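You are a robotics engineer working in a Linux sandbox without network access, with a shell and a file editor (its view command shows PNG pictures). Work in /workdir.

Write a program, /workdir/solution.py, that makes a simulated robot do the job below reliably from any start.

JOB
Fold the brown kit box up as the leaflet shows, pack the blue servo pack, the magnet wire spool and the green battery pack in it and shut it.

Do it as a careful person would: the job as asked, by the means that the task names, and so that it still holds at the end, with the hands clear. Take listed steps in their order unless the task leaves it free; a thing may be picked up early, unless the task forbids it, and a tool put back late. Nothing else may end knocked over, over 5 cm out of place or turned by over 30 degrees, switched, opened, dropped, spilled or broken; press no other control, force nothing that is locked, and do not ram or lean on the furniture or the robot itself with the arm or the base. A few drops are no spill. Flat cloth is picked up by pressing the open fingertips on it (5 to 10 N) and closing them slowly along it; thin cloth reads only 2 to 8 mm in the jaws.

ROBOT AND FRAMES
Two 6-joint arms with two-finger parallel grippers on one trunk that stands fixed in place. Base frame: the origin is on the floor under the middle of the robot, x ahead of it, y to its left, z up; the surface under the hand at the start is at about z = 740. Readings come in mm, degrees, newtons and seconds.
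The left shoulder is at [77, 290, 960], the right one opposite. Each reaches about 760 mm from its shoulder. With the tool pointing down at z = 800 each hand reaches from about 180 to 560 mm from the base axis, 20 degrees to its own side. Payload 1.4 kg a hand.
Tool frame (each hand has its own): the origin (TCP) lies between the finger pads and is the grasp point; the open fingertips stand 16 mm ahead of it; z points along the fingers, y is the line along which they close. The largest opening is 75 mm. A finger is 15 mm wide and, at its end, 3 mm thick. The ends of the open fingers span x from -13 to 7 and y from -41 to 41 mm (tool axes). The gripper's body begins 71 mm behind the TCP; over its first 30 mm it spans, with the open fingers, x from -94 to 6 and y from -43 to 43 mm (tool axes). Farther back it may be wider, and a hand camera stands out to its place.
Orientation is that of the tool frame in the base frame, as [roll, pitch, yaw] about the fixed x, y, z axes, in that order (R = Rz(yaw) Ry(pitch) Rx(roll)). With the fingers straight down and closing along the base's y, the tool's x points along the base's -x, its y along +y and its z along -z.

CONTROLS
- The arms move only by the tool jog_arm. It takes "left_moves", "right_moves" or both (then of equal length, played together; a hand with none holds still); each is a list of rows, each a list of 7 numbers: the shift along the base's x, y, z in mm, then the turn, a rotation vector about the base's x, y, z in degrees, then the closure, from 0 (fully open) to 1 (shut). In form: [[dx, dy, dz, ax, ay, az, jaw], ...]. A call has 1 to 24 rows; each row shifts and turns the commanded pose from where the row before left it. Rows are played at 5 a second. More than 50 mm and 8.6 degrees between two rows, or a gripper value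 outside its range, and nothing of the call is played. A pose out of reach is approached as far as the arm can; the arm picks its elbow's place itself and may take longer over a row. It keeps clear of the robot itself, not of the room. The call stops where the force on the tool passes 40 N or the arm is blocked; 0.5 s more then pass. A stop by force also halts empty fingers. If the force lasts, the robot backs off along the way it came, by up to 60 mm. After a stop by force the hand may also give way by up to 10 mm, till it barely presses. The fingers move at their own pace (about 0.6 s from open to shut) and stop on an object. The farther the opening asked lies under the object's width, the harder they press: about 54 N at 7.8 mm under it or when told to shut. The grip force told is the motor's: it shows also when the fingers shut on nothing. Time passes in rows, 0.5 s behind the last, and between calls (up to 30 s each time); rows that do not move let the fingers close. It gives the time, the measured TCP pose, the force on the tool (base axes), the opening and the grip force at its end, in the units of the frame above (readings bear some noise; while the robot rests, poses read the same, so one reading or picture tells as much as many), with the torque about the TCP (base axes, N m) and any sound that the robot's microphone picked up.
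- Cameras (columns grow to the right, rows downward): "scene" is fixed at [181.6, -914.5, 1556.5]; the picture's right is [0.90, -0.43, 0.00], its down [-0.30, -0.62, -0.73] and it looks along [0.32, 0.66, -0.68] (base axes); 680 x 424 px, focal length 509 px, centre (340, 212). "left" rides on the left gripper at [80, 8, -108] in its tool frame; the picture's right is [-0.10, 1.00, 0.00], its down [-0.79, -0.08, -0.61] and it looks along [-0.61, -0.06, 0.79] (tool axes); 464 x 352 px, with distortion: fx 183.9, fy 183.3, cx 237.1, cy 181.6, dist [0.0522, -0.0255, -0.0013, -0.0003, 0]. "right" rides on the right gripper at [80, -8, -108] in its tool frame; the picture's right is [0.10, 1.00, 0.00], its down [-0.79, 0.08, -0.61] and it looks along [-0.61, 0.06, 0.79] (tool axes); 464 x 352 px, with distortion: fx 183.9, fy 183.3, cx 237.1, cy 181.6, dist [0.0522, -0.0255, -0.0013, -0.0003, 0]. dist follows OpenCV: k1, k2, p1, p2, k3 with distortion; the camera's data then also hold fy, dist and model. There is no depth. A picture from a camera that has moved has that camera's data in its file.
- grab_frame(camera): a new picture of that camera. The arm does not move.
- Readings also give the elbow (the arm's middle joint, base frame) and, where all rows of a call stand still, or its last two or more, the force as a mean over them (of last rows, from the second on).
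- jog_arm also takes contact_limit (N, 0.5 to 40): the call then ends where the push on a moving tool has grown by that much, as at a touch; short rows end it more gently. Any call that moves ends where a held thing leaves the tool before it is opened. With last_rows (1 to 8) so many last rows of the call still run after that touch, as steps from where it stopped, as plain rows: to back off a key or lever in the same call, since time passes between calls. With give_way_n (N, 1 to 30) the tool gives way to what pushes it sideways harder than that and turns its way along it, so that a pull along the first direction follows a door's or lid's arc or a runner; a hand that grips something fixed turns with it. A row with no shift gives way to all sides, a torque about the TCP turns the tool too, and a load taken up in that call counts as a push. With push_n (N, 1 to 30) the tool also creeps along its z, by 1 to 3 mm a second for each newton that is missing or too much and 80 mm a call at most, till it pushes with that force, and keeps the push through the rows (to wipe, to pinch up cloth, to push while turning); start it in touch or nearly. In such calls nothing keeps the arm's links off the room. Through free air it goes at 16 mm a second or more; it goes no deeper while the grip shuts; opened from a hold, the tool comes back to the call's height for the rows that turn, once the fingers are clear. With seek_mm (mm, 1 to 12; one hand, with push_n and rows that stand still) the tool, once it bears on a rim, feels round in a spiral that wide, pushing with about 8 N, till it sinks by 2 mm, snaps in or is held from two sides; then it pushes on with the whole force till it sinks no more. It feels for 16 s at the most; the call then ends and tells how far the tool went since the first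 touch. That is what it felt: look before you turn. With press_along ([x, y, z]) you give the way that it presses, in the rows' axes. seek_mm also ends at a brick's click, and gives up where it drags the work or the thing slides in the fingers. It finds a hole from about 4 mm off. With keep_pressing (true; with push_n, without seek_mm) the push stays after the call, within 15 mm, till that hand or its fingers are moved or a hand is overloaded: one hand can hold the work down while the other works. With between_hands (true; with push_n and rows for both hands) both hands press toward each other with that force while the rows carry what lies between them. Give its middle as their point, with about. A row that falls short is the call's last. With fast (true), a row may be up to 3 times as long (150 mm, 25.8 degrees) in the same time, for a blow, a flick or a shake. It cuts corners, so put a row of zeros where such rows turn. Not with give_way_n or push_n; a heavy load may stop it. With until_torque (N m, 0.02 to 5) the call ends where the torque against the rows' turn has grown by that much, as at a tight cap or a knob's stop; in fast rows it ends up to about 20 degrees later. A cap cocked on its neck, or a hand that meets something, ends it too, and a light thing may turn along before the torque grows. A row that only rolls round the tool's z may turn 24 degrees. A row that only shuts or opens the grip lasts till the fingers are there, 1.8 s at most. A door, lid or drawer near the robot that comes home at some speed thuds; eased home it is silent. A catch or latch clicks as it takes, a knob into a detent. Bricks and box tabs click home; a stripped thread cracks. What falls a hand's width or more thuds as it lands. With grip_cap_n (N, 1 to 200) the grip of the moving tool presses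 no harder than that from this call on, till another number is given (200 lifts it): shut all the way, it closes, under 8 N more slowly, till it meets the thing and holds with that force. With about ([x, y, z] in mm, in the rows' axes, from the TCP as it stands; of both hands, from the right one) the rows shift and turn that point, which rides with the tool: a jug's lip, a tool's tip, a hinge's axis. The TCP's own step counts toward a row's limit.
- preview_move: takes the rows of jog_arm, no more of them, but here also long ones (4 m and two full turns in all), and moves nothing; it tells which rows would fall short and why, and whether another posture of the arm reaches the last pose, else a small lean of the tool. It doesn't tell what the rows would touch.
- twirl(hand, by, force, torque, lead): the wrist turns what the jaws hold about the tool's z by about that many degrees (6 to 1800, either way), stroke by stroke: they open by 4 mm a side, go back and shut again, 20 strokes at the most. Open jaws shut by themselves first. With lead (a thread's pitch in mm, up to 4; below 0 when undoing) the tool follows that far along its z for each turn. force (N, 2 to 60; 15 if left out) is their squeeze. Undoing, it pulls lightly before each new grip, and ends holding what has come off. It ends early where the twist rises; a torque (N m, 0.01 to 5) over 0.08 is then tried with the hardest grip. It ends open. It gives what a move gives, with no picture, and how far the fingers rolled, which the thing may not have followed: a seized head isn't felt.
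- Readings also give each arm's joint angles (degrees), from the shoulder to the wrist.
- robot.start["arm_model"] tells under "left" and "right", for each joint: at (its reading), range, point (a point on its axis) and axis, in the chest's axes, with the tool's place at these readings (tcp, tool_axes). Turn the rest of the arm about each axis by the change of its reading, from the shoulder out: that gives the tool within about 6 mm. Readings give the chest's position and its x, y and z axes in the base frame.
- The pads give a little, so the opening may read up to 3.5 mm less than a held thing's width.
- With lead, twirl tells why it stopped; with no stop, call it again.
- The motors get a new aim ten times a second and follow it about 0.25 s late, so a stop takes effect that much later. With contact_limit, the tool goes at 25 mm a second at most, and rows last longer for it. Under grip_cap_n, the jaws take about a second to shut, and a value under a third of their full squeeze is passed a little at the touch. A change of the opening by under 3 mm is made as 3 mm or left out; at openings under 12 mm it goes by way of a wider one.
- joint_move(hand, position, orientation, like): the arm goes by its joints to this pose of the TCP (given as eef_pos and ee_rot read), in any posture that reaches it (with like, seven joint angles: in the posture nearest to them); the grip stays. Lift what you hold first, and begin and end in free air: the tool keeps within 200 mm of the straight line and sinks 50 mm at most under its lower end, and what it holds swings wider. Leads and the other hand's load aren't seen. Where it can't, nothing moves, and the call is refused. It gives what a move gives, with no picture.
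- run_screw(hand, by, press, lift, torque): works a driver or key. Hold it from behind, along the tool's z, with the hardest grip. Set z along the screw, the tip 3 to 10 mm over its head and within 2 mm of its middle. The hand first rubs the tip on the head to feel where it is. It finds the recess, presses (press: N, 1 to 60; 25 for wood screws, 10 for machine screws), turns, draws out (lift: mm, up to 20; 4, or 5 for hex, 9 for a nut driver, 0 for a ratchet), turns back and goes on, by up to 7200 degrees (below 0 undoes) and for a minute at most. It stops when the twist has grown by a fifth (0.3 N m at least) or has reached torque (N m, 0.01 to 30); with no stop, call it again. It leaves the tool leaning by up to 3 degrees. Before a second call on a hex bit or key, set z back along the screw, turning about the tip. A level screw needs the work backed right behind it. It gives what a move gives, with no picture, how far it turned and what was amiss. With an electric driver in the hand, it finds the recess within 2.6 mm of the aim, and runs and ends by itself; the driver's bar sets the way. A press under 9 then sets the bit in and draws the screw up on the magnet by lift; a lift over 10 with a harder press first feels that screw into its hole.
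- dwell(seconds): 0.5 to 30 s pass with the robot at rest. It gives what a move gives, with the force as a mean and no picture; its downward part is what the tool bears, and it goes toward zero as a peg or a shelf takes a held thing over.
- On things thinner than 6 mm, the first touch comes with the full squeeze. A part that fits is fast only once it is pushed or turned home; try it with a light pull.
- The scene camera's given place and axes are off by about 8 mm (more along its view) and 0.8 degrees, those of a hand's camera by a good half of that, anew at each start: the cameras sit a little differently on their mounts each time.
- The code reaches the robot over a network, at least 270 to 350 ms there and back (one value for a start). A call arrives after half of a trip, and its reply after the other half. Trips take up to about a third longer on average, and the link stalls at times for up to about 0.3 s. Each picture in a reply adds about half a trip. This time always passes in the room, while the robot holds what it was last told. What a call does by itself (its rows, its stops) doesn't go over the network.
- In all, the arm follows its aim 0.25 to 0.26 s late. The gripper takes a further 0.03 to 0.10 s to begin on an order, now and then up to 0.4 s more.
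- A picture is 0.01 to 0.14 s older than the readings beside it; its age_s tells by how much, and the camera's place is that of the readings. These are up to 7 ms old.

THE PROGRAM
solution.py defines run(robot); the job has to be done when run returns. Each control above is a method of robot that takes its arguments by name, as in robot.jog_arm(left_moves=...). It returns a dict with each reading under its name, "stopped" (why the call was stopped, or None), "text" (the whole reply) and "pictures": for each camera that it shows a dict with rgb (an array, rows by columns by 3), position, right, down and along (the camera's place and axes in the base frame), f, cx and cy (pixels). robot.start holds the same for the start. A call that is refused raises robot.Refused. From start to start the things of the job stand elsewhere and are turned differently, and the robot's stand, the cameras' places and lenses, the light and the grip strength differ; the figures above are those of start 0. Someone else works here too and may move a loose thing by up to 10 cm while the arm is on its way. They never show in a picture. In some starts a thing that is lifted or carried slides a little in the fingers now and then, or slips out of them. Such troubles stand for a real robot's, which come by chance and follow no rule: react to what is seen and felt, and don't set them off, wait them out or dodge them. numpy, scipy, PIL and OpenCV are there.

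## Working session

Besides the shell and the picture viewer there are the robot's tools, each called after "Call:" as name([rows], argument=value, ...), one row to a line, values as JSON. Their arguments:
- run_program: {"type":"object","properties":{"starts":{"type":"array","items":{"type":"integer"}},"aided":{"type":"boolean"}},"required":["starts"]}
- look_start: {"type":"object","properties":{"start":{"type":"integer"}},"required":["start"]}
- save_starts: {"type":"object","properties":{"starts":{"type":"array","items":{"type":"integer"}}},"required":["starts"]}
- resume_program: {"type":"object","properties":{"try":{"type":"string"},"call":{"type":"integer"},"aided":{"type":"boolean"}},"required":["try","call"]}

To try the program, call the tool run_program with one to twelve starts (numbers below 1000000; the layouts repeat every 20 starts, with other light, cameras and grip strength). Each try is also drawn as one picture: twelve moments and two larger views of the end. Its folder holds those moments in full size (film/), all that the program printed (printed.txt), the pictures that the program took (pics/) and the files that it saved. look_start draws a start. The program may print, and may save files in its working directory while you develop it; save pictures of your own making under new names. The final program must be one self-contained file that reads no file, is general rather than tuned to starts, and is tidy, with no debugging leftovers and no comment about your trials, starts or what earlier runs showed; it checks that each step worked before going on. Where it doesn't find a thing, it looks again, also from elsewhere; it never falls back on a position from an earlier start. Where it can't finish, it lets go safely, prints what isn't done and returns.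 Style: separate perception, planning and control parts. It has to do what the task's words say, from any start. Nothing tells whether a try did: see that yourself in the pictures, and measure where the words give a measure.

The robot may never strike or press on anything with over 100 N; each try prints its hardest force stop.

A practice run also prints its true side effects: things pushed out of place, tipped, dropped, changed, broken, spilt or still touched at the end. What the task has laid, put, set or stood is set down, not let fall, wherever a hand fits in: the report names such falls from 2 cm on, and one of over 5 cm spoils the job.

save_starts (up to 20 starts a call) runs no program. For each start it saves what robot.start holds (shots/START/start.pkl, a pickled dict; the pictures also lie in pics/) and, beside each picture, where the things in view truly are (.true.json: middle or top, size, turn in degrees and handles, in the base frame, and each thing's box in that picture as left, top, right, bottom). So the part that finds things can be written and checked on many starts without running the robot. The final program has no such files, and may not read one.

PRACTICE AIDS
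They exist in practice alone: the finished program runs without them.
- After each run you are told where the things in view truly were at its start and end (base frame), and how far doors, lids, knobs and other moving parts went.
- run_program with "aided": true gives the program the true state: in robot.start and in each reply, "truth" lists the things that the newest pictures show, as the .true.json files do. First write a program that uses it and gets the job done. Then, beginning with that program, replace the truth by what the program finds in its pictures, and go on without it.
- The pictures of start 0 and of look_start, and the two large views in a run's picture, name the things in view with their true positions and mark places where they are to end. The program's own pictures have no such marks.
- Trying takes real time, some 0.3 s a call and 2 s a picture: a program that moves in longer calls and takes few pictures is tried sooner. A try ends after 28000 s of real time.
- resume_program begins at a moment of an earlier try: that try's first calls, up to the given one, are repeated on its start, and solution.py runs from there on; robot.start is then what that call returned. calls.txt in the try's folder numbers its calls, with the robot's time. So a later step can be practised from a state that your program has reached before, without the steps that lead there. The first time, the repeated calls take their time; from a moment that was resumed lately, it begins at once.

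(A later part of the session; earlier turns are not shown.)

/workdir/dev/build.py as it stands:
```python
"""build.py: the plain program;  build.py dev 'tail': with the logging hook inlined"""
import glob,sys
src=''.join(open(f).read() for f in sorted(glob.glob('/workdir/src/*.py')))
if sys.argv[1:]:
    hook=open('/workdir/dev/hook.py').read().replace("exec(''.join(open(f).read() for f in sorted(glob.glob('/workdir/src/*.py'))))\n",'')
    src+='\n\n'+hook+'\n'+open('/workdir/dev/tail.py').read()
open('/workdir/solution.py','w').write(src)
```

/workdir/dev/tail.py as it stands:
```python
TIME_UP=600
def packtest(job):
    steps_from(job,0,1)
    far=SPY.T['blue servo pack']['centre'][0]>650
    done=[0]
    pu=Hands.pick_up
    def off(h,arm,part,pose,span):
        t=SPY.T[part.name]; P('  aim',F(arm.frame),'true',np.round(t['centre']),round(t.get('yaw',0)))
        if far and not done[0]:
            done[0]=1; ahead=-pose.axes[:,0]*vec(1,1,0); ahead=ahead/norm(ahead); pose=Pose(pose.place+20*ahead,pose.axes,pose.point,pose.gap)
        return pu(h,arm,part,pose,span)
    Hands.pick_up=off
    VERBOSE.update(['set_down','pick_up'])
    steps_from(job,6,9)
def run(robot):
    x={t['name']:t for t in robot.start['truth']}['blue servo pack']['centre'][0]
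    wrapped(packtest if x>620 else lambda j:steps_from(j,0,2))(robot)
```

Call:
run_program(starts=[108,110,109,37,32], aided=true)

```text
start 108: the program ran to its end; ended at 322 s after 129 calls; force stops 0; side effects: none; picture: runs/089_start108/film.png
truly, at the start (base frame, mm): brown kit box middle [340.0, 105.0, 741.0], turned -176.0 degrees; blue servo pack middle [556.0, 125.0, 752.0], turned 101.0 degrees; brown kit box inside top [340.0, 104.0, 743.0], turned -176.0 degrees; magnet wire spool middle [507.0, 4.0, 751.0], turned -4.0 degrees; green battery pack middle [524.0, -105.0, 751.0], turned 173.0 degrees; brown kit box inner wall middle [328.0, 260.0, 741.0], turned to 0.0 degrees (shut 90.0, open 0.0); brown kit box wall top middle [330.0, 232.0, 741.0], turned to -0.0 degrees (shut 90.0, open 0.0); brown kit box lid middle [354.0, -87.0, 741.0], turned to 0.0 degrees (shut 90.0, open 0.0); brown kit box front wall middle [332.0, 204.0, 741.0], turned to -0.0 degrees (shut 90.0, open 0.0); brown kit box right lid wing middle [256.0, -98.0, 741.0], turned to 0.0 degrees (shut 90.0, open 0.0); brown kit box lid flap middle [361.0, -177.0, 741.0], turned to 0.0 degrees (shut 90.0, open 0.0); brown kit box left front ear middle [440.0, 214.0, 741.0], turned to -0.0 degrees (shut 90.0, open 0.0); red t-shirt middle [295.0, 402.0, 775.0], its own corners (two of the hem, then the upper outer ends) [[250.0, 396.0, 743.0], [290.0, 389.0, 741.0], [341.0, 329.0, 741.0], [275.0, 503.0, 741.0]], the middle of its top edge [349.0, 416.0, 747.0], 20% lying open; brown kit box back wall middle [347.0, 6.0, 741.0], turned to -0.0 degrees (shut 90.0, open 0.0); brown kit box right back ear middle [239.0, -1.0, 741.0], turned to 0.0 degrees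 (shut 90.0, open 0.0); brown kit box left lid wing middle [452.0, -83.0, 741.0], turned to 0.0 degrees (shut 90.0, open 0.0)
truly, at the end (base frame, mm): brown kit box middle [407.0, 52.0, 741.0], turned 168.0 degrees; blue servo pack middle [556.0, 125.0, 752.0], turned 101.0 degrees; brown kit box inside top [406.0, 50.0, 743.0], turned 168.0 degrees; magnet wire spool middle [513.0, 2.0, 751.0], turned -1.0 degrees; green battery pack middle [524.0, -105.0, 751.0], turned 173.0 degrees; red t-shirt middle [295.0, 402.0, 775.0], its own corners (two of the hem, then the upper outer ends) [[250.0, 396.0, 743.0], [290.0, 389.0, 741.0], [341.0, 329.0, 741.0], [275.0, 503.0, 741.0]], the middle of its top edge [349.0, 416.0, 747.0], 20% lying open; folded blue t-shirt middle [344.0, -354.0, 771.0], turned -91.0 degrees; folded blue t-shirt middle [350.0, -351.0, 750.0], turned -94.0 degrees; brown kit box lid flap middle [346.0, -224.0, 742.0], turned to -0.0 degrees (shut 90.0, open 0.0); brown kit box right front ear middle [340.0, 169.0, 766.0], turned to -9.9 degrees (shut 90.0, open 0.0); brown kit box inner wall middle [440.0, 203.0, 742.0], turned to -0.0 degrees (shut 90.0, open 0.0); brown kit box wall top middle [434.0, 176.0, 742.0], turned to -0.0 degrees (shut 90.0, open 0.0); blue tray middle [279.0, -570.0, 757.0], turned -90.0 degrees; brown kit box lid middle [365.0, -137.0, 742.0], turned to -0.0 degrees (shut 90.0, open 0.0); brown kit box right lid wing middle [269.0, -119.0, 742.0], turned to 0.1 degrees (shut 90.0, open 0.0); green t-shirt middle [553.0, 414.0, 775.0], its own corners (two of the hem, then the upper outer ends) [[598.0, 420.0, 743.0], [558.0, 427.0, 741.0], [507.0, 487.0, 741.0], [573.0, 313.0, 741.0]], the middle of its top edge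 [499.0, 400.0, 747.0], 20% lying open
truly, parts that move: brown kit box inner wall turns from 90 (shut) to 0 (open) degrees: 0 at the start, 0 to 0 on the way, -0 at the end; brown kit box wall top turns from 90 (shut) to 0 (open) degrees: -0 at the start, -0.1 to -0 on the way, -0 at the end; brown kit box lid turns from 90 (shut) to 0 (open) degrees: 0 at the start, -0.2 to 0 on the way, -0 at the end; brown kit box front wall turns from 90 (shut) to 0 (open) degrees: -0 at the start, -0 to 0.4 on the way, 0.2 at the end; brown kit box right lid wing turns from 90 (shut) to 0 (open) degrees: 0 at the start, 0 to 0.1 on the way, 0.1 at the end; brown kit box lid flap turns from 90 (shut) to 0 (open) degrees: 0 at the start, 0 to 0 on the way, -0 at the end; brown kit box left front ear turns from 90 (shut) to 0 (open) degrees: -0 at the start, -13.7 to -0 on the way, -5.8 at the end; brown kit box back wall turns from 90 (shut) to 0 (open) degrees: -0 at the start, -0.4 to 0.2 on the way, 0 at the end

start 110: the program ran to its end; ended at 190 s after 93 calls; force stops 0; side effects: none; picture: runs/089_start110/film.png
truly, at the start (base frame, mm): brown kit box middle [447.0, 5.0, 741.0], turned 174.0 degrees; blue servo pack middle [627.0, 33.0, 752.0], turned -22.0 degrees; brown kit box inside top [447.0, 3.0, 743.0], turned 174.0 degrees; magnet wire spool middle [649.0, -117.0, 751.0], turned -42.0 degrees; green battery pack middle [626.0, -201.0, 751.0], turned 110.0 degrees; brown kit box right lid wing middle [328.0, -180.0, 741.0], turned to 0.0 degrees (shut 90.0, open 0.0); brown kit box right front ear middle [350.0, 116.0, 741.0], turned to -0.0 degrees (shut 90.0, open 0.0); brown kit box lid middle [426.0, -188.0, 741.0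], turned to 0.0 degrees (shut 90.0, open 0.0); brown kit box right back ear middle [328.0, -82.0, 741.0], turned to 0.0 degrees (shut 90.0, open 0.0); brown kit box back wall middle [436.0, -94.0, 741.0], turned to -0.0 degrees (shut 90.0, open 0.0); brown kit box right side middle [339.0, 16.0, 741.0], turned to -0.0 degrees (shut 90.0, open 0.0); brown kit box lid flap middle [417.0, -276.0, 741.0], turned to 0.0 degrees (shut 90.0, open 0.0); brown kit box front wall middle [457.0, 103.0, 741.0], turned to -0.0 degrees (shut 90.0, open 0.0); brown kit box wall top middle [460.0, 131.0, 741.0], turned to -0.0 degrees (shut 90.0, open 0.0); brown kit box inner wall middle [463.0, 158.0, 741.0], turned to 0.0 degrees (shut 90.0, open 0.0); red t-shirt middle [395.0, 302.0, 775.0], its own corners (two of the hem, then the upper outer ends) [[350.0, 296.0, 743.0], [390.0, 289.0, 741.0], [441.0, 229.0, 741.0], [375.0, 403.0, 741.0]], the middle of its top edge [449.0, 316.0, 747.0], 20% lying open
truly, at the end (base frame, mm): brown kit box middle [447.0, 4.0, 741.0], turned 174.0 degrees; blue servo pack middle [407.0, -27.0, 755.0], turned -1.0 degrees; brown kit box inside top [447.0, 2.0, 743.0], turned 174.0 degrees; magnet wire spool middle [489.0, -5.0, 754.0], turned -92.0 degrees; green battery pack middle [415.0, 37.0, 754.0], turned 176.0 degrees; red t-shirt middle [395.0, 302.0, 775.0], its own corners (two of the hem, then the upper outer ends) [[350.0, 296.0, 743.0], [390.0, 289.0, 741.0], [441.0, 229.0, 741.0], [375.0, 403.0, 741.0]], the middle of its top edge [449.0, 316.0, 747.0], 20% lying open; brown kit box lid flap middle [419.0, -278.0, 742.0], turned to 0.1 degrees (shut 90.0, open 0.0); folded blue t-shirt middle [446.0, -450.0, 771.0], turned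 -89.0 degrees; brown kit box right lid wing middle [330.0, -182.0, 742.0], turned to 0.1 degrees (shut 90.0, open 0.0); folded blue t-shirt middle [449.0, -446.0, 750.0], turned -91.0 degrees; brown kit box lid middle [428.0, -189.0, 741.0], turned to -0.0 degrees (shut 90.0, open 0.0); brown kit box right front ear middle [349.0, 115.0, 742.0], turned to 0.0 degrees (shut 90.0, open 0.0); brown kit box inner wall middle [463.0, 158.0, 742.0], turned to -0.0 degrees (shut 90.0, open 0.0); brown kit box wall top middle [460.0, 130.0, 742.0], turned to -0.0 degrees (shut 90.0, open 0.0); brown kit box right back ear middle [330.0, -84.0, 742.0], turned to 0.0 degrees (shut 90.0, open 0.0); brown kit box left lid wing middle [525.0, -201.0, 742.0], turned to 0.0 degrees (shut 90.0, open 0.0)
truly, parts that move: brown kit box right lid wing turns from 90 (shut) to 0 (open) degrees: 0 at the start, 0 to 0.1 on the way, 0.1 at the end; brown kit box right front ear turns from 90 (shut) to 0 (open) degrees: -0 at the start, -0 to -0 on the way, 0 at the end; brown kit box lid turns from 90 (shut) to 0 (open) degrees: 0 at the start, 0 to 0 on the way, -0 at the end; brown kit box right back ear turns from 90 (shut) to 0 (open) degrees: 0 at the start, 0 to 0 on the way, 0 at the end; brown kit box back wall turns from 90 (shut) to 0 (open) degrees: -0 at the start, -0 to -0 on the way, 0 at the end; brown kit box right side turns from 90 (shut) to 0 (open) degrees: -0 at the start, -0 to -0 on the way, 0 at the end; brown kit box lid flap turns from 90 (shut) to 0 (open) degrees: 0 at the start, 0 to 0.1 on the way, 0.1 at the end; brown kit box front wall turns from 90 (shut) to 0 (open) degrees: -0 at the start, -0 to -0 on the way, 0 at the end

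start 109: the program ran to its end; ended at 218 s after 100 calls; force stops 0; side effects: none; picture: runs/089_start109/film.png
truly, at the start (base frame, mm): brown kit box middle [501.0, 121.0, 741.0], turned 166.0 degrees; blue servo pack middle [664.0, 133.0, 752.0], turned 77.0 degrees; brown kit box inside top [501.0, 119.0, 743.0], turned 166.0 degrees; magnet wire spool middle [665.0, 46.0, 751.0], turned 168.0 degrees; green battery pack middle [646.0, -105.0, 751.0], turned 130.0 degrees; brown kit box right lid wing middle [359.0, -46.0, 741.0], turned to 0.0 degrees (shut 90.0, open 0.0); brown kit box right side middle [396.0, 147.0, 741.0], turned to -0.0 degrees (shut 90.0, open 0.0); brown kit box right front ear middle [420.0, 244.0, 741.0], turned to -0.0 degrees (shut 90.0, open 0.0); brown kit box right back ear middle [372.0, 51.0, 741.0], turned to 0.0 degrees (shut 90.0, open 0.0); brown kit box lid flap middle [434.0, -154.0, 741.0], turned to 0.0 degrees (shut 90.0, open 0.0); brown kit box lid middle [455.0, -67.0, 741.0], turned to 0.0 degrees (shut 90.0, open 0.0); red t-shirt middle [395.0, 402.0, 775.0], its own corners (two of the hem, then the upper outer ends) [[349.0, 396.0, 743.0], [390.0, 389.0, 741.0], [441.0, 330.0, 741.0], [375.0, 504.0, 741.0]], the middle of its top edge [448.0, 416.0, 747.0], 20% lying open; brown kit box back wall middle [478.0, 25.0, 741.0], turned to -0.0 degrees (shut 90.0, open 0.0); brown kit box front wall middle [525.0, 217.0, 741.0], turned to -0.0 degrees (shut 90.0, open 0.0); brown kit box wall top middle [532.0, 244.0, 741.0], turned to -0.0 degrees (shut 90.0, open 0.0); brown kit box inner wall middle [538.0, 271.0, 741.0], turned to 0.0 degrees (shut 90.0, open 0.0)
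truly, at the end (base frame, mm): brown kit box middle [501.0, 121.0, 741.0], turned 166.0 degrees; blue servo pack middle [462.0, 96.0, 755.0], turned -13.0 degrees; brown kit box inside top [500.0, 119.0, 743.0], turned 166.0 degrees; magnet wire spool middle [534.0, 113.0, 754.0], turned 175.0 degrees; green battery pack middle [467.0, 155.0, 754.0], turned 175.0 degrees; red t-shirt middle [395.0, 402.0, 775.0], its own corners (two of the hem, then the upper outer ends) [[349.0, 396.0, 743.0], [390.0, 389.0, 741.0], [441.0, 330.0, 741.0], [375.0, 504.0, 741.0]], the middle of its top edge [448.0, 416.0, 747.0], 20% lying open; folded blue t-shirt middle [446.0, -350.0, 771.0], turned -89.0 degrees; folded blue t-shirt middle [449.0, -345.0, 750.0], turned -91.0 degrees; brown kit box right front ear middle [419.0, 244.0, 742.0], turned to 0.0 degrees (shut 90.0, open 0.0); brown kit box right side middle [395.0, 146.0, 741.0], turned to 0.0 degrees (shut 90.0, open 0.0); brown kit box lid flap middle [433.0, -154.0, 741.0], turned to 0.0 degrees (shut 90.0, open 0.0); blue tray middle [379.0, -570.0, 757.0], turned -90.0 degrees; brown kit box inner wall middle [538.0, 271.0, 742.0], turned to -0.0 degrees (shut 90.0, open 0.0); brown kit box wall top middle [531.0, 244.0, 742.0], turned to -0.0 degrees (shut 90.0, open 0.0); brown kit box front wall middle [525.0, 217.0, 742.0], turned to 0.1 degrees (shut 90.0, open 0.0); brown kit box right lid wing middle [359.0, -47.0, 741.0], turned to 0.0 degrees (shut 90.0, open 0.0)
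truly, parts that move: brown kit box right lid wing turns from 90 (shut) to 0 (open) degrees: 0 at the start, 0 to 0 on the way, 0 at the end; brown kit box right side turns from 90 (shut) to 0 (open) degrees: -0 at the start, -0 to -0 on the way, 0 at the end; brown kit box right front ear turns from 90 (shut) to 0 (open) degrees: -0 at the start, -0 to -0 on the way, 0 at the end; brown kit box right back ear turns from 90 (shut) to 0 (open) degrees: 0 at the start, 0 to 0 on the way, 0 at the end; brown kit box lid flap turns from 90 (shut) to 0 (open) degrees: 0 at the start, 0 to 0 on the way, 0 at the end; brown kit box lid turns from 90 (shut) to 0 (open) degrees: 0 at the start, 0 to 0 on the way, -0 at the end; brown kit box back wall turns from 90 (shut) to 0 (open) degrees: -0 at the start, -0 to -0 on the way, 0 at the end; brown kit box front wall turns from 90 (shut) to 0 (open) degrees: -0 at the start, -0 to 0.1 on the way, 0.1 at the end

start 37: the program ran to its end; ended at 231 s after 96 calls; force stops 0; side effects: none; picture: runs/089_start37/film.png
truly, at the start (base frame, mm): brown kit box middle [336.0, 55.0, 741.0], turned -176.0 degrees; blue servo pack middle [580.0, 123.0, 752.0], turned 176.0 degrees; brown kit box inside top [336.0, 53.0, 743.0], turned -176.0 degrees; magnet wire spool middle [584.0, 33.0, 751.0], turned 9.0 degrees; green battery pack middle [589.0, -61.0, 751.0], turned -92.0 degrees; brown kit box back wall middle [342.0, -44.0, 741.0], turned to -0.0 degrees (shut 90.0, open 0.0); brown kit box lid middle [348.0, -138.0, 741.0], turned to 0.0 degrees (shut 90.0, open 0.0); brown kit box inner wall middle [326.0, 209.0, 741.0], turned to 0.0 degrees (shut 90.0, open 0.0); brown kit box wall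 top middle [327.0, 182.0, 741.0], turned to -0.0 degrees (shut 90.0, open 0.0); brown kit box right back ear middle [234.0, -50.0, 741.0], turned to 0.0 degrees (shut 90.0, open 0.0); brown kit box right lid wing middle [250.0, -147.0, 741.0], turned to 0.0 degrees (shut 90.0, open 0.0); brown kit box left front ear middle [437.0, 162.0, 741.0], turned to -0.0 degrees (shut 90.0, open 0.0); red t-shirt middle [345.0, 402.0, 775.0], its own corners (two of the hem, then the upper outer ends) [[299.0, 396.0, 743.0], [340.0, 389.0, 741.0], [391.0, 330.0, 741.0], [325.0, 504.0, 741.0]], the middle of its top edge [398.0, 416.0, 747.0], 20% lying open; brown kit box front wall middle [329.0, 154.0, 741.0], turned to -0.0 degrees (shut 90.0, open 0.0); brown kit box left back ear middle [450.0, -37.0, 741.0], turned to 0.0 degrees (shut 90.0, open 0.0); brown kit box left lid wing middle [446.0, -135.0, 741.0], turned to 0.0 degrees (shut 90.0, open 0.0)
truly, at the end (base frame, mm): brown kit box middle [369.0, 102.0, 741.0], turned -163.0 degrees; blue servo pack middle [580.0, 123.0, 752.0], turned 176.0 degrees; brown kit box inside top [369.0, 100.0, 743.0], turned -163.0 degrees; magnet wire spool middle [584.0, 33.0, 751.0], turned 9.0 degrees; green battery pack middle [589.0, -61.0, 751.0], turned -92.0 degrees; red t-shirt middle [345.0, 402.0, 775.0], its own corners (two of the hem, then the upper outer ends) [[299.0, 396.0, 743.0], [340.0, 389.0, 741.0], [391.0, 330.0, 741.0], [325.0, 504.0, 741.0]], the middle of its top edge [398.0, 416.0, 747.0], 20% lying open; folded blue t-shirt middle [396.0, -350.0, 771.0], turned -88.0 degrees; folded blue t-shirt middle [399.0, -346.0, 750.0], turned -91.0 degrees; brown kit box inner wall middle [323.0, 250.0, 742.0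], turned to -0.0 degrees (shut 90.0, open 0.0); brown kit box wall top middle [331.0, 223.0, 742.0], turned to -0.1 degrees (shut 90.0, open 0.0); brown kit box left front ear middle [424.0, 224.0, 766.0], turned to -0.3 degrees (shut 90.0, open 0.0); brown kit box front wall middle [339.0, 197.0, 742.0], turned to 0.2 degrees (shut 90.0, open 0.0); brown kit box right front ear middle [253.0, 171.0, 766.0], turned to -8.3 degrees (shut 90.0, open 0.0); blue tray middle [329.0, -570.0, 757.0], turned -90.0 degrees; brown kit box right lid wing middle [334.0, -115.0, 742.0], turned to 0.1 degrees (shut 90.0, open 0.0); brown kit box lid flap middle [453.0, -168.0, 742.0], turned to 0.0 degrees (shut 90.0, open 0.0)
truly, parts that move: brown kit box back wall turns from 90 (shut) to 0 (open) degrees: -0 at the start, -0.6 to 0.2 on the way, 0 at the end; brown kit box lid turns from 90 (shut) to 0 (open) degrees: 0 at the start, -0.1 to 0 on the way, -0.1 at the end; brown kit box inner wall turns from 90 (shut) to 0 (open) degrees: 0 at the start, 0 to 0 on the way, -0 at the end; brown kit box wall top turns from 90 (shut) to 0 (open) degrees: -0 at the start, -0.1 to -0 on the way, -0.1 at the end; brown kit box right back ear turns from 90 (shut) to 0 (open) degrees: 0 at the start, -25.6 to 0.2 on the way, -8.5 at the end; brown kit box right lid wing turns from 90 (shut) to 0 (open) degrees: 0 at the start, 0 to 0.1 on the way, 0.1 at the end; brown kit box left front ear turns from 90 (shut) to 0 (open) degrees: -0 at the start, -15.4 to -0 on the way, -0.3 at the end; brown kit box front wall turns from 90 (shut) to 0 (open) degrees: -0 at the start, -0 to 0.4 on the way, 0.2 at the end

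start 32: the program ran to its end; ended at 288 s after 122 calls; force stops 0; side effects: none; picture: runs/089_start32/film.png
truly, at the start (base frame, mm): brown kit box middle [298.0, 78.0, 741.0], turned -145.0 degrees; blue servo pack middle [551.0, 172.0, 752.0], turned 88.0 degrees; brown kit box inside top [299.0, 77.0, 743.0], turned -145.0 degrees; magnet wire spool middle [535.0, 24.0, 751.0], turned -67.0 degrees; green battery pack middle [553.0, -116.0, 751.0], turned 123.0 degrees; brown kit box left front ear middle [329.0, 223.0, 741.0], turned to -0.0 degrees (shut 90.0, open 0.0); brown kit box left side middle [387.0, 140.0, 741.0], turned to -0.0 degrees (shut 90.0, open 0.0); brown kit box front wall middle [241.0, 160.0, 741.0], turned to -0.0 degrees (shut 90.0, open 0.0); brown kit box wall top middle [225.0, 183.0, 741.0], turned to -0.0 degrees (shut 90.0, open 0.0); brown kit box inner wall middle [209.0, 205.0, 741.0], turned to 0.0 degrees (shut 90.0, open 0.0); brown kit box left back ear middle [443.0, 59.0, 741.0], turned to 0.0 degrees (shut 90.0, open 0.0); brown kit box right back ear middle [266.0, -65.0, 741.0], turned to 0.0 degrees (shut 90.0, open 0.0); brown kit box right lid wing middle [330.0, -139.0, 741.0], turned to 0.0 degrees (shut 90.0, open 0.0); brown kit box back wall middle [355.0, -3.0, 741.0], turned to -0.0 degrees (shut 90.0, open 0.0); red t-shirt middle [295.0, 402.0, 775.0], its own corners (two of the hem, then the upper outer ends) [[249.0, 396.0, 743.0], [290.0, 389.0, 741.0], [341.0, 330.0, 741.0], [275.0, 504.0, 741.0]], the middle of its top edge [348.0, 416.0, 747.0], 20% lying open; brown kit box right side middle [209.0, 16.0, 741.0], turned to -0.0 degrees (shut 90.0, open 0.0)
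truly, at the end (base frame, mm): brown kit box middle [382.0, 98.0, 741.0], turned 174.0 degrees; blue servo pack middle [551.0, 172.0, 752.0], turned 88.0 degrees; brown kit box inside top [381.0, 97.0, 743.0], turned 174.0 degrees; magnet wire spool middle [535.0, 24.0, 751.0], turned -67.0 degrees; green battery pack middle [554.0, -121.0, 751.0], turned 131.0 degrees; folded blue t-shirt middle [346.0, -350.0, 771.0], turned -89.0 degrees; red t-shirt middle [295.0, 402.0, 775.0], its own corners (two of the hem, then the upper outer ends) [[249.0, 396.0, 743.0], [290.0, 389.0, 741.0], [341.0, 330.0, 741.0], [275.0, 504.0, 741.0]], the middle of its top edge [348.0, 416.0, 747.0], 20% lying open; folded blue t-shirt middle [349.0, -346.0, 750.0], turned -91.0 degrees; brown kit box right front ear middle [304.0, 207.0, 766.0], turned to -4.6 degrees (shut 90.0, open 0.0); brown kit box inner wall middle [397.0, 252.0, 742.0], turned to -0.0 degrees (shut 90.0, open 0.0); brown kit box wall top middle [395.0, 225.0, 742.0], turned to -0.0 degrees (shut 90.0, open 0.0); brown kit box lid flap middle [353.0, -183.0, 741.0], turned to 0.0 degrees (shut 90.0, open 0.0); brown kit box front wall middle [392.0, 197.0, 742.0], turned to 0.0 degrees (shut 90.0, open 0.0); brown kit box right side middle [296.0, 107.0, 766.0], turned to 84.4 degrees (shut 90.0, open 0.0); brown kit box left front ear middle [483.0, 188.0, 766.0], turned to -10.5 degrees (shut 90.0, open 0.0); blue tray middle [279.0, -570.0, 757.0], turned -90.0 degrees
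truly, parts that move: brown kit box left front ear turns from 90 (shut) to 0 (open) degrees: -0 at the start, -28.9 to -0 on the way, -10.5 at the end; brown kit box left side turns from 90 (shut) to 0 (open) degrees: -0 at the start, -0 to 149.1 on the way, 85.7 at the end; brown kit box front wall turns from 90 (shut) to 0 (open) degrees: -0 at the start, -0 to 0.5 on the way, 0 at the end; brown kit box wall top turns from 90 (shut) to 0 (open) degrees: -0 at the start, -0 to -0 on the way, -0 at the end; brown kit box inner wall turns from 90 (shut) to 0 (open) degrees: 0 at the start, 0 to 0 on the way, -0 at the end; brown kit box left back ear turns from 90 (shut) to 0 (open) degrees: 0 at the start, -29.2 to 0.1 on the way, -10.8 at the end; brown kit box right back ear turns from 90 (shut) to 0 (open) degrees: 0 at the start, -20.7 to 0.3 on the way, -4.8 at the end; brown kit box right lid wing turns from 90 (shut) to 0 (open) degrees: 0 at the start, 0 to 0.1 on the way, 0.1 at the end
```

```bash
cd /workdir && grep -l "CRASH\|FAILED" runs/089_start*/out.txt; grep -c "" runs/089_start*/out.txt; python dev/build.py && wc -l solution.py && python -c "import solution; print('ok')" && grep -n "truth\|open(\|pickle\|Spy" solution.py | head
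```

```text
runs/089_start108/out.txt:56
runs/089_start109/out.txt:84
runs/089_start110/out.txt:80
runs/089_start32/out.txt:51
runs/089_start37/out.txt:42
2804 solution.py
ok
```

Call:
run_program(starts=[120,121,123,126,128,130,132,135,138,139,129,133], aided=false)

```text
start 120: the program ran to its end; ended at 1166 s after 553 calls; force stops 0; side effects: none; picture: runs/090_start120/film.png
truly, at the start (base frame, mm): brown kit box middle [306.0, 16.0, 741.0], turned 166.0 degrees; blue servo pack middle [556.0, 111.0, 752.0], turned 74.0 degrees; brown kit box inside top [305.0, 14.0, 743.0], turned 166.0 degrees; magnet wire spool middle [542.0, 10.0, 751.0], turned 63.0 degrees; green battery pack middle [519.0, -115.0, 751.0], turned 67.0 degrees; brown kit box front wall middle [330.0, 112.0, 741.0], turned to -0.0 degrees (shut 90.0, open 0.0); brown kit box wall top middle [337.0, 139.0, 741.0], turned to -0.0 degrees (shut 90.0, open 0.0); brown kit box inner wall middle [344.0, 166.0, 741.0], turned to 0.0 degrees (shut 90.0, open 0.0); brown kit box right front ear middle [225.0, 140.0, 741.0], turned to -0.0 degrees (shut 90.0, open 0.0); brown kit box right side middle [200.0, 43.0, 741.0], turned to -0.0 degrees (shut 90.0, open 0.0); brown kit box left front ear middle [435.0, 87.0, 741.0], turned to -0.0 degrees (shut 90.0, open 0.0); brown kit box lid middle [258.0, -171.0, 741.0], turned to 0.0 degrees (shut 90.0, open 0.0); brown kit box back wall middle [281.0, -80.0, 741.0], turned to -0.0 degrees (shut 90.0, open 0.0); brown kit box left lid wing middle [352.0, -199.0, 741.0], turned to 0.0 degrees (shut 90.0, open 0.0); brown kit box left back ear middle [386.0, -106.0, 741.0], turned to 0.0 degrees (shut 90.0,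 open 0.0); brown kit box left side middle [411.0, -11.0, 741.0], turned to -0.0 degrees (shut 90.0, open 0.0)
truly, at the end (base frame, mm): brown kit box middle [278.0, -35.0, 741.0], turned -176.0 degrees; blue servo pack middle [248.0, -67.0, 755.0], turned 4.0 degrees; brown kit box inside top [278.0, -37.0, 743.0], turned -176.0 degrees; green battery pack middle [243.0, -9.0, 754.0], turned 2.0 degrees; red t-shirt middle [295.0, 352.0, 775.0], its own corners (two of the hem, then the upper outer ends) [[250.0, 346.0, 743.0], [290.0, 339.0, 741.0], [341.0, 279.0, 741.0], [275.0, 453.0, 741.0]], the middle of its top edge [349.0, 366.0, 747.0], 20% lying open; folded blue t-shirt middle [345.0, -403.0, 771.0], turned -90.0 degrees; folded blue t-shirt middle [350.0, -399.0, 750.0], turned -92.0 degrees; brown kit box back wall middle [283.0, -110.0, 766.0], turned to 88.8 degrees (shut 90.0, open 0.0); brown kit box right back ear middle [226.0, -109.0, 766.0], turned to 91.1 degrees (shut 90.0, open 0.0); brown kit box left back ear middle [339.0, -103.0, 766.0], turned to 89.5 degrees (shut 90.0, open 0.0); green t-shirt middle [553.0, 365.0, 775.0], its own corners (two of the hem, then the upper outer ends) [[598.0, 370.0, 743.0], [558.0, 377.0, 741.0], [507.0, 437.0, 741.0], [573.0, 263.0, 741.0]], the middle of its top edge [499.0, 350.0, 747.0], 20% lying open; brown kit box lid middle [279.0, -41.0, 787.0], turned to 93.8 degrees (shut 90.0, open 0.0); blue tray middle [279.0, -620.0, 757.0], turned -90.0 degrees; brown kit box wall top middle [274.0, 36.0, 791.0], turned to 84.8 degrees (shut 90.0, open 0.0); brown kit box right lid wing middle [200.0, -44.0, 768.0], turned to 94.2 degrees (shut 90.0, open 0.0); brown kit box front wall middle [274.0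, 39.0, 766.0], turned to 89.4 degrees (shut 90.0, open 0.0)
truly, parts that move: brown kit box front wall turns from 90 (shut) to 0 (open) degrees: -0 at the start, -2.9 to 90.7 on the way, 89.4 at the end; brown kit box wall top turns from 90 (shut) to 0 (open) degrees: -0 at the start, -0.4 to 89.7 on the way, 84.8 at the end; brown kit box inner wall turns from 90 (shut) to 0 (open) degrees: 0 at the start, 0 to 139.8 on the way, 94.3 at the end; brown kit box right front ear turns from 90 (shut) to 0 (open) degrees: -0 at the start, -29.1 to 156.8 on the way, 89.6 at the end; brown kit box right side turns from 90 (shut) to 0 (open) degrees: -0 at the start, -0 to 149.1 on the way, 89.6 at the end; brown kit box left front ear turns from 90 (shut) to 0 (open) degrees: -0 at the start, -69.1 to 146.3 on the way, 89.6 at the end; brown kit box lid turns from 90 (shut) to 0 (open) degrees: 0 at the start, -0.3 to 93.8 on the way, 93.8 at the end; brown kit box back wall turns from 90 (shut) to 0 (open) degrees: -0 at the start, -2.5 to 90.5 on the way, 88.8 at the end

start 121: the program ran to its end; ended at 1057 s after 458 calls; force stops 0; side effects: none; picture: runs/090_start121/film.png
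truly, at the start (base frame, mm): brown kit box middle [305.0, -3.0, 741.0], turned 157.0 degrees; blue servo pack middle [550.0, 15.0, 752.0], turned 24.0 degrees; brown kit box inside top [305.0, -5.0, 743.0], turned 157.0 degrees; magnet wire spool middle [555.0, -72.0, 751.0], turned -3.0 degrees; green battery pack middle [516.0, -204.0, 751.0], turned -10.0 degrees; brown kit box left lid wing middle [319.0, -223.0, 741.0], turned to 0.0 degrees (shut 90.0, open 0.0); brown kit box wall top middle [355.0, 114.0, 741.0], turned to -0.0 degrees (shut 90.0, open 0.0); brown kit box front wall middle [344.0, 88.0, 741.0], turned to -0.0 degrees (shut 90.0, open 0.0); brown kit box inner wall middle [366.0, 139.0, 741.0], turned to -0.0 degrees (shut 90.0, open 0.0); brown kit box left back ear middle [367.0, -137.0, 741.0], turned to 0.0 degrees (shut 90.0, open 0.0); brown kit box right front ear middle [245.0, 131.0, 741.0], turned to -0.0 degrees (shut 90.0, open 0.0); brown kit box lid middle [230.0, -181.0, 741.0], turned to -0.0 degrees (shut 90.0, open 0.0); brown kit box back wall middle [267.0, -95.0, 741.0], turned to -0.0 degrees (shut 90.0, open 0.0); brown kit box right side middle [205.0, 39.0, 741.0], turned to 0.0 degrees (shut 90.0, open 0.0); red t-shirt middle [295.0, 301.0, 775.0], its own corners (two of the hem, then the upper outer ends) [[250.0, 296.0, 743.0], [290.0, 289.0, 741.0], [341.0, 229.0, 741.0], [275.0, 403.0, 741.0]], the middle of its top edge [349.0, 316.0, 747.0], 20% lying open; brown kit box left front ear middle [445.0, 47.0, 741.0], turned to -0.0 degrees (shut 90.0, open 0.0)
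truly, at the end (base frame, mm): brown kit box middle [338.0, 14.0, 741.0], turned -167.0 degrees; blue servo pack middle [313.0, -18.0, 755.0], turned 12.0 degrees; brown kit box inside top [339.0, 12.0, 743.0], turned -167.0 degrees; magnet wire spool middle [374.0, 34.0, 754.0], turned 37.0 degrees; green battery pack middle [302.0, 34.0, 754.0], turned 12.0 degrees; red t-shirt middle [295.0, 301.0, 775.0], its own corners (two of the hem, then the upper outer ends) [[250.0, 296.0, 743.0], [290.0, 289.0, 741.0], [341.0, 229.0, 741.0], [275.0, 403.0, 741.0]], the middle of its top edge [349.0, 316.0, 747.0], 20% lying open; folded blue t-shirt middle [346.0, -450.0, 771.0], turned -89.0 degrees; folded blue t-shirt middle [349.0, -446.0, 750.0], turned -91.0 degrees; brown kit box wall top middle [322.0, 83.0, 791.0], turned to 85.8 degrees (shut 90.0, open 0.0); green t-shirt middle [553.0, 314.0, 775.0], its own corners (two of the hem, then the upper outer ends) [[598.0, 320.0, 743.0], [558.0, 327.0, 741.0], [507.0, 387.0, 741.0], [573.0, 213.0, 741.0]], the middle of its top edge [499.0, 300.0, 747.0], 20% lying open; brown kit box front wall middle [321.0, 86.0, 766.0], turned to 89.5 degrees (shut 90.0, open 0.0); brown kit box inner wall middle [322.0, 80.0, 767.0], turned to 94.7 degrees (shut 90.0, open 0.0); brown kit box lid flap middle [324.0, 76.0, 767.0], turned to 84.6 degrees (shut 90.0, open 0.0); brown kit box right back ear middle [300.0, -69.0, 766.0], turned to 89.4 degrees (shut 90.0, open 0.0); brown kit box back wall middle [356.0, -60.0, 766.0], turned to 87.8 degrees (shut 90.0, open 0.0); brown kit box left back ear middle [410.0, -43.0, 766.0], turned to 89.4 degrees (shut 90.0, open 0.0)
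truly, parts that move: brown kit box left lid wing turns from 90 (shut) to 0 (open) degrees: 0 at the start, 0 to 172 on the way, 96.3 at the end; brown kit box wall top turns from 90 (shut) to 0 (open) degrees: -0 at the start, -4.6 to 90.9 on the way, 85.8 at the end; brown kit box front wall turns from 90 (shut) to 0 (open) degrees: -0 at the start, -0.8 to 90.7 on the way, 89.5 at the end; brown kit box inner wall turns from 90 (shut) to 0 (open) degrees: -0 at the start, -0.6 to 132.3 on the way, 94.7 at the end; brown kit box left back ear turns from 90 (shut) to 0 (open) degrees: 0 at the start, -29.3 to 156.6 on the way, 89.4 at the end; brown kit box right front ear turns from 90 (shut) to 0 (open) degrees: -0 at the start, -26.2 to 157.3 on the way, 89.6 at the end; brown kit box lid turns from 90 (shut) to 0 (open) degrees: -0 at the start, -0.3 to 93.7 on the way, 93.7 at the end; brown kit box back wall turns from 90 (shut) to 0 (open) degrees: -0 at the start, -2.5 to 90.5 on the way, 87.8 at the end

start 123: the program ran to its end; ended at 809 s after 400 calls; force stops 0; side effects: none; picture: runs/090_start123/film.png
truly, at the start (base frame, mm): brown kit box middle [342.0, 32.0, 741.0], turned 155.0 degrees; blue servo pack middle [526.0, 123.0, 752.0], turned 157.0 degrees; brown kit box inside top [341.0, 31.0, 743.0], turned 155.0 degrees; magnet wire spool middle [520.0, -8.0, 751.0], turned -102.0 degrees; green battery pack middle [545.0, -137.0, 751.0], turned -77.0 degrees; brown kit box left lid wing middle [349.0, -187.0, 741.0], turned to 0.0 degrees (shut 90.0, open 0.0); brown kit box right front ear middle [286.0, 169.0, 741.0], turned to -0.0 degrees (shut 90.0, open 0.0); brown kit box left back ear middle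 [399.0, -103.0, 741.0], turned to 0.0 degrees (shut 90.0, open 0.0); brown kit box front wall middle [384.0, 123.0, 741.0], turned to -0.0 degrees (shut 90.0, open 0.0); brown kit box wall top middle [395.0, 148.0, 741.0], turned to -0.0 degrees (shut 90.0, open 0.0); brown kit box lid middle [261.0, -143.0, 741.0], turned to 0.0 degrees (shut 90.0, open 0.0); brown kit box right side middle [243.0, 78.0, 741.0], turned to -0.0 degrees (shut 90.0, open 0.0); brown kit box inner wall middle [407.0, 173.0, 741.0], turned to 0.0 degrees (shut 90.0, open 0.0); brown kit box back wall middle [300.0, -58.0, 741.0], turned to -0.0 degrees (shut 90.0, open 0.0); brown kit box lid flap middle [224.0, -224.0, 741.0], turned to 0.0 degrees (shut 90.0, open 0.0); red t-shirt middle [294.0, 352.0, 774.0], its own corners (two of the hem, then the upper outer ends) [[249.0, 346.0, 743.0], [290.0, 339.0, 741.0], [341.0, 279.0, 741.0], [275.0, 453.0, 741.0]], the middle of its top edge [349.0, 366.0, 747.0], 21% lying open
truly, at the end (base frame, mm): brown kit box middle [368.0, 4.0, 742.0], turned 166.0 degrees; blue servo pack middle [526.0, 123.0, 752.0], turned 157.0 degrees; brown kit box inside top [368.0, 2.0, 743.0], turned 166.0 degrees; magnet wire spool middle [520.0, -8.0, 751.0], turned -102.0 degrees; green battery pack middle [545.0, -137.0, 751.0], turned -77.0 degrees; red t-shirt middle [294.0, 352.0, 774.0], its own corners (two of the hem, then the upper outer ends) [[249.0, 346.0, 743.0], [290.0, 339.0, 741.0], [341.0, 279.0, 741.0], [275.0, 453.0, 741.0]], the middle of its top edge [349.0, 366.0, 747.0], 21% lying open; folded blue t-shirt middle [345.0, -406.0, 771.0], turned -91.0 degrees; folded blue t-shirt middle [350.0, -402.0, 750.0], turned -93.0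 degrees; brown kit box lid flap middle [299.0, -270.0, 742.0], turned to 0.2 degrees (shut 90.0, open 0.0); brown kit box lid middle [321.0, -184.0, 741.0], turned to 0.1 degrees (shut 90.0, open 0.0); brown kit box inner wall middle [402.0, 138.0, 790.0], turned to 1.4 degrees (shut 90.0, open 0.0); brown kit box left lid wing middle [415.0, -211.0, 742.0], turned to 0.3 degrees (shut 90.0, open 0.0); brown kit box right lid wing middle [225.0, -163.0, 742.0], turned to 0.3 degrees (shut 90.0, open 0.0); brown kit box wall top middle [397.0, 117.0, 773.0], turned to 1.3 degrees (shut 90.0, open 0.0); green t-shirt middle [553.0, 365.0, 775.0], its own corners (two of the hem, then the upper outer ends) [[598.0, 370.0, 743.0], [558.0, 377.0, 741.0], [507.0, 437.0, 741.0], [573.0, 263.0, 741.0]], the middle of its top edge [499.0, 350.0, 747.0], 20% lying open; brown kit box right front ear middle [331.0, 89.0, 769.0], turned to 85.5 degrees (shut 90.0, open 0.0)
truly, parts that move: brown kit box left lid wing turns from 90 (shut) to 0 (open) degrees: 0 at the start, 0 to 0.3 on the way, 0.3 at the end; brown kit box right front ear turns from 90 (shut) to 0 (open) degrees: -0 at the start, -35.1 to 156.5 on the way, 85.5 at the end; brown kit box left back ear turns from 90 (shut) to 0 (open) degrees: 0 at the start, -32.5 to 155.8 on the way, 83.9 at the end; brown kit box front wall turns from 90 (shut) to 0 (open) degrees: -0 at the start, -0.7 to 69.7 on the way, 36.2 at the end; brown kit box wall top turns from 90 (shut) to 0 (open) degrees: -0 at the start, -0.4 to 7.6 on the way, 1.3 at the end; brown kit box lid turns from 90 (shut) to 0 (open) degrees: 0 at the start, -0.1 to 9.2 on the way, 0.1 at the end; brown kit box right side turns from 90 (shut) to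 0 (open) degrees: -0 at the start, -0.2 to 150.8 on the way, 84.4 at the end; brown kit box inner wall turns from 90 (shut) to 0 (open) degrees: 0 at the start, 0 to 6.5 on the way, 1.4 at the end
Not done: rolling the front wall over, folding the lid's flap and wings, raising the back wall, packing the blue servo pack, packing the magnet wire spool, packing the green battery pack, shutting the lid.  Cause: the front wall's tabs are not in their slots.

start 126: the program ran to its end; ended at 1138 s after 475 calls; force stops 0; side effects: none; picture: runs/090_start126/film.png
truly, at the start (base frame, mm): brown kit box middle [327.0, -20.0, 741.0], turned -177.0 degrees; blue servo pack middle [599.0, 72.0, 752.0], turned -62.0 degrees; brown kit box inside top [327.0, -22.0, 743.0], turned -177.0 degrees; magnet wire spool middle [586.0, -22.0, 751.0], turned 109.0 degrees; green battery pack middle [574.0, -161.0, 751.0], turned 86.0 degrees; brown kit box back wall middle [332.0, -119.0, 741.0], turned to -0.0 degrees (shut 90.0, open 0.0); brown kit box right back ear middle [224.0, -125.0, 741.0], turned to 0.0 degrees (shut 90.0, open 0.0); brown kit box lid middle [338.0, -213.0, 741.0], turned to 0.0 degrees (shut 90.0, open 0.0); brown kit box right lid wing middle [240.0, -221.0, 741.0], turned to 0.0 degrees (shut 90.0, open 0.0); brown kit box right front ear middle [213.0, 74.0, 741.0], turned to -0.0 degrees (shut 90.0, open 0.0); brown kit box right side middle [218.0, -26.0, 741.0], turned to -0.0 degrees (shut 90.0, open 0.0); brown kit box front wall middle [321.0, 79.0, 741.0], turned to -0.0 degrees (shut 90.0, open 0.0); brown kit box wall top middle [320.0, 107.0, 741.0], turned to -0.0 degrees (shut 90.0, open 0.0); brown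 kit box left back ear middle [441.0, -113.0, 741.0], turned to 0.0 degrees (shut 90.0, open 0.0); brown kit box inner wall middle [318.0, 134.0, 741.0], turned to 0.0 degrees (shut 90.0, open 0.0); brown kit box left lid wing middle [436.0, -211.0, 741.0], turned to 0.0 degrees (shut 90.0, open 0.0)
truly, at the end (base frame, mm): brown kit box middle [291.0, 20.0, 741.0], turned -156.0 degrees; blue servo pack middle [276.0, -19.0, 755.0], turned -153.0 degrees; brown kit box inside top [291.0, 18.0, 743.0], turned -156.0 degrees; red t-shirt middle [345.0, 301.0, 775.0], its own corners (two of the hem, then the upper outer ends) [[300.0, 296.0, 743.0], [340.0, 289.0, 741.0], [391.0, 229.0, 741.0], [325.0, 403.0, 741.0]], the middle of its top edge [399.0, 316.0, 747.0], 20% lying open; folded blue t-shirt middle [396.0, -450.0, 771.0], turned -89.0 degrees; folded blue t-shirt middle [399.0, -446.0, 750.0], turned -91.0 degrees; brown kit box wall top middle [262.0, 85.0, 791.0], turned to 76.8 degrees (shut 90.0, open 0.0); brown kit box front wall middle [261.0, 88.0, 766.0], turned to 89.6 degrees (shut 90.0, open 0.0); brown kit box inner wall middle [263.0, 82.0, 768.0], turned to 102.2 degrees (shut 90.0, open 0.0); brown kit box lid flap middle [265.0, 77.0, 766.0], turned to 85.5 degrees (shut 90.0, open 0.0); brown kit box right back ear middle [268.0, -69.0, 766.0], turned to 89.4 degrees (shut 90.0, open 0.0); brown kit box left side middle [368.0, 53.0, 766.0], turned to 89.6 degrees (shut 90.0, open 0.0); brown kit box back wall middle [321.0, -50.0, 766.0], turned to 87.6 degrees (shut 90.0, open 0.0); green t-shirt middle [603.0, 314.0, 775.0], its own corners (two of the hem, then the upper outer ends) [[648.0, 320.0, 743.0], [608.0, 327.0, 741.0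], [557.0, 387.0, 741.0], [623.0, 213.0, 741.0]], the middle of its top edge [549.0, 300.0, 747.0], 20% lying open; brown kit box lid middle [294.0, 13.0, 788.0], turned to 94.2 degrees (shut 90.0, open 0.0); brown kit box left back ear middle [371.0, -23.0, 766.0], turned to 89.6 degrees (shut 90.0, open 0.0)
truly, parts that move: brown kit box back wall turns from 90 (shut) to 0 (open) degrees: -0 at the start, -3.9 to 90.5 on the way, 87.6 at the end; brown kit box right back ear turns from 90 (shut) to 0 (open) degrees: 0 at the start, -27.4 to 158.3 on the way, 89.4 at the end; brown kit box lid turns from 90 (shut) to 0 (open) degrees: 0 at the start, -0.2 to 94.2 on the way, 94.2 at the end; brown kit box right lid wing turns from 90 (shut) to 0 (open) degrees: 0 at the start, 0 to 165.3 on the way, 92.4 at the end; brown kit box right front ear turns from 90 (shut) to 0 (open) degrees: -0 at the start, -27.1 to 156.7 on the way, 89.6 at the end; brown kit box right side turns from 90 (shut) to 0 (open) degrees: -0 at the start, -0 to 148.2 on the way, 89.7 at the end; brown kit box front wall turns from 90 (shut) to 0 (open) degrees: -0 at the start, -1.4 to 90.7 on the way, 89.6 at the end; brown kit box wall top turns from 90 (shut) to 0 (open) degrees: -0 at the start, -1.9 to 80.2 on the way, 76.8 at the end

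start 128: the program ran to its end; ended at 1243 s after 515 calls; force stops 0; side effects: none; picture: runs/090_start128/film.png
truly, at the start (base frame, mm): brown kit box middle [340.0, 105.0, 741.0], turned -176.0 degrees; blue servo pack middle [556.0, 125.0, 752.0], turned 101.0 degrees; brown kit box inside top [340.0, 104.0, 743.0], turned -176.0 degrees; magnet wire spool middle [507.0, 4.0, 751.0], turned -4.0 degrees; green battery pack middle [524.0, -105.0, 751.0], turned 173.0 degrees; brown kit box inner wall middle [328.0, 260.0, 741.0], turned to 0.0 degrees (shut 90.0, open 0.0); brown kit box wall top middle [330.0, 232.0, 741.0], turned to -0.0 degrees (shut 90.0, open 0.0); brown kit box front wall middle [332.0, 204.0, 741.0], turned to -0.0 degrees (shut 90.0, open 0.0); brown kit box left front ear middle [440.0, 214.0, 741.0], turned to -0.0 degrees (shut 90.0, open 0.0); red t-shirt middle [295.0, 402.0, 775.0], its own corners (two of the hem, then the upper outer ends) [[250.0, 396.0, 743.0], [290.0, 389.0, 741.0], [341.0, 329.0, 741.0], [275.0, 503.0, 741.0]], the middle of its top edge [349.0, 416.0, 747.0], 20% lying open; brown kit box right front ear middle [224.0, 197.0, 741.0], turned to -0.0 degrees (shut 90.0, open 0.0); brown kit box left side middle [448.0, 113.0, 741.0], turned to -0.0 degrees (shut 90.0, open 0.0); brown kit box right lid wing middle [256.0, -98.0, 741.0], turned to 0.0 degrees (shut 90.0, open 0.0); brown kit box right back ear middle [239.0, -1.0, 741.0], turned to 0.0 degrees (shut 90.0, open 0.0); brown kit box lid middle [354.0, -87.0, 741.0], turned to 0.0 degrees (shut 90.0, open 0.0); brown kit box right side middle [231.0, 97.0, 741.0], turned to -0.0 degrees (shut 90.0, open 0.0)
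truly, at the end (base frame, mm): brown kit box middle [280.0, -21.0, 741.0], turned -179.0 degrees; blue servo pack middle [251.0, -53.0, 755.0], turned 2.0 degrees; brown kit box inside top [280.0, -22.0, 743.0], turned -179.0 degrees; magnet wire spool middle [319.0, -17.0, 754.0], turned -52.0 degrees; green battery pack middle [515.0, -107.0, 751.0], turned 174.0 degrees; brown kit box lid flap middle [285.0, -247.0, 870.0], turned to 60.2 degrees (shut 90.0, open 0.0); folded blue t-shirt middle [344.0, -355.0, 771.0], turned -90.0 degrees; red t-shirt middle [295.0, 402.0, 775.0], its own corners (two of the hem, then the upper outer ends) [[250.0, 396.0, 743.0], [290.0, 389.0, 741.0], [341.0, 329.0, 741.0], [275.0, 503.0, 741.0]], the middle of its top edge [349.0, 416.0, 747.0], 20% lying open; folded blue t-shirt middle [347.0, -351.0, 750.0], turned -92.0 degrees; brown kit box lid middle [284.0, -192.0, 810.0], turned to 0.2 degrees (shut 90.0, open 0.0); brown kit box left lid wing middle [361.0, -183.0, 827.0], turned to 96.4 degrees (shut 90.0, open 0.0); brown kit box right lid wing middle [206.0, -186.0, 827.0], turned to 96.7 degrees (shut 90.0, open 0.0); brown kit box back wall middle [282.0, -115.0, 756.0], turned to 35.0 degrees (shut 90.0, open 0.0); blue tray middle [279.0, -570.0, 757.0], turned -90.0 degrees; brown kit box left back ear middle [338.0, -93.0, 766.0], turned to 84.5 degrees (shut 90.0, open 0.0); green t-shirt middle [553.0, 415.0, 775.0], its own corners (two of the hem, then the upper outer ends) [[598.0, 420.0, 743.0], [558.0, 427.0, 741.0], [507.0, 487.0, 741.0], [573.0, 313.0, 741.0]], the middle of its top edge [499.0, 400.0, 747.0], 20% lying open
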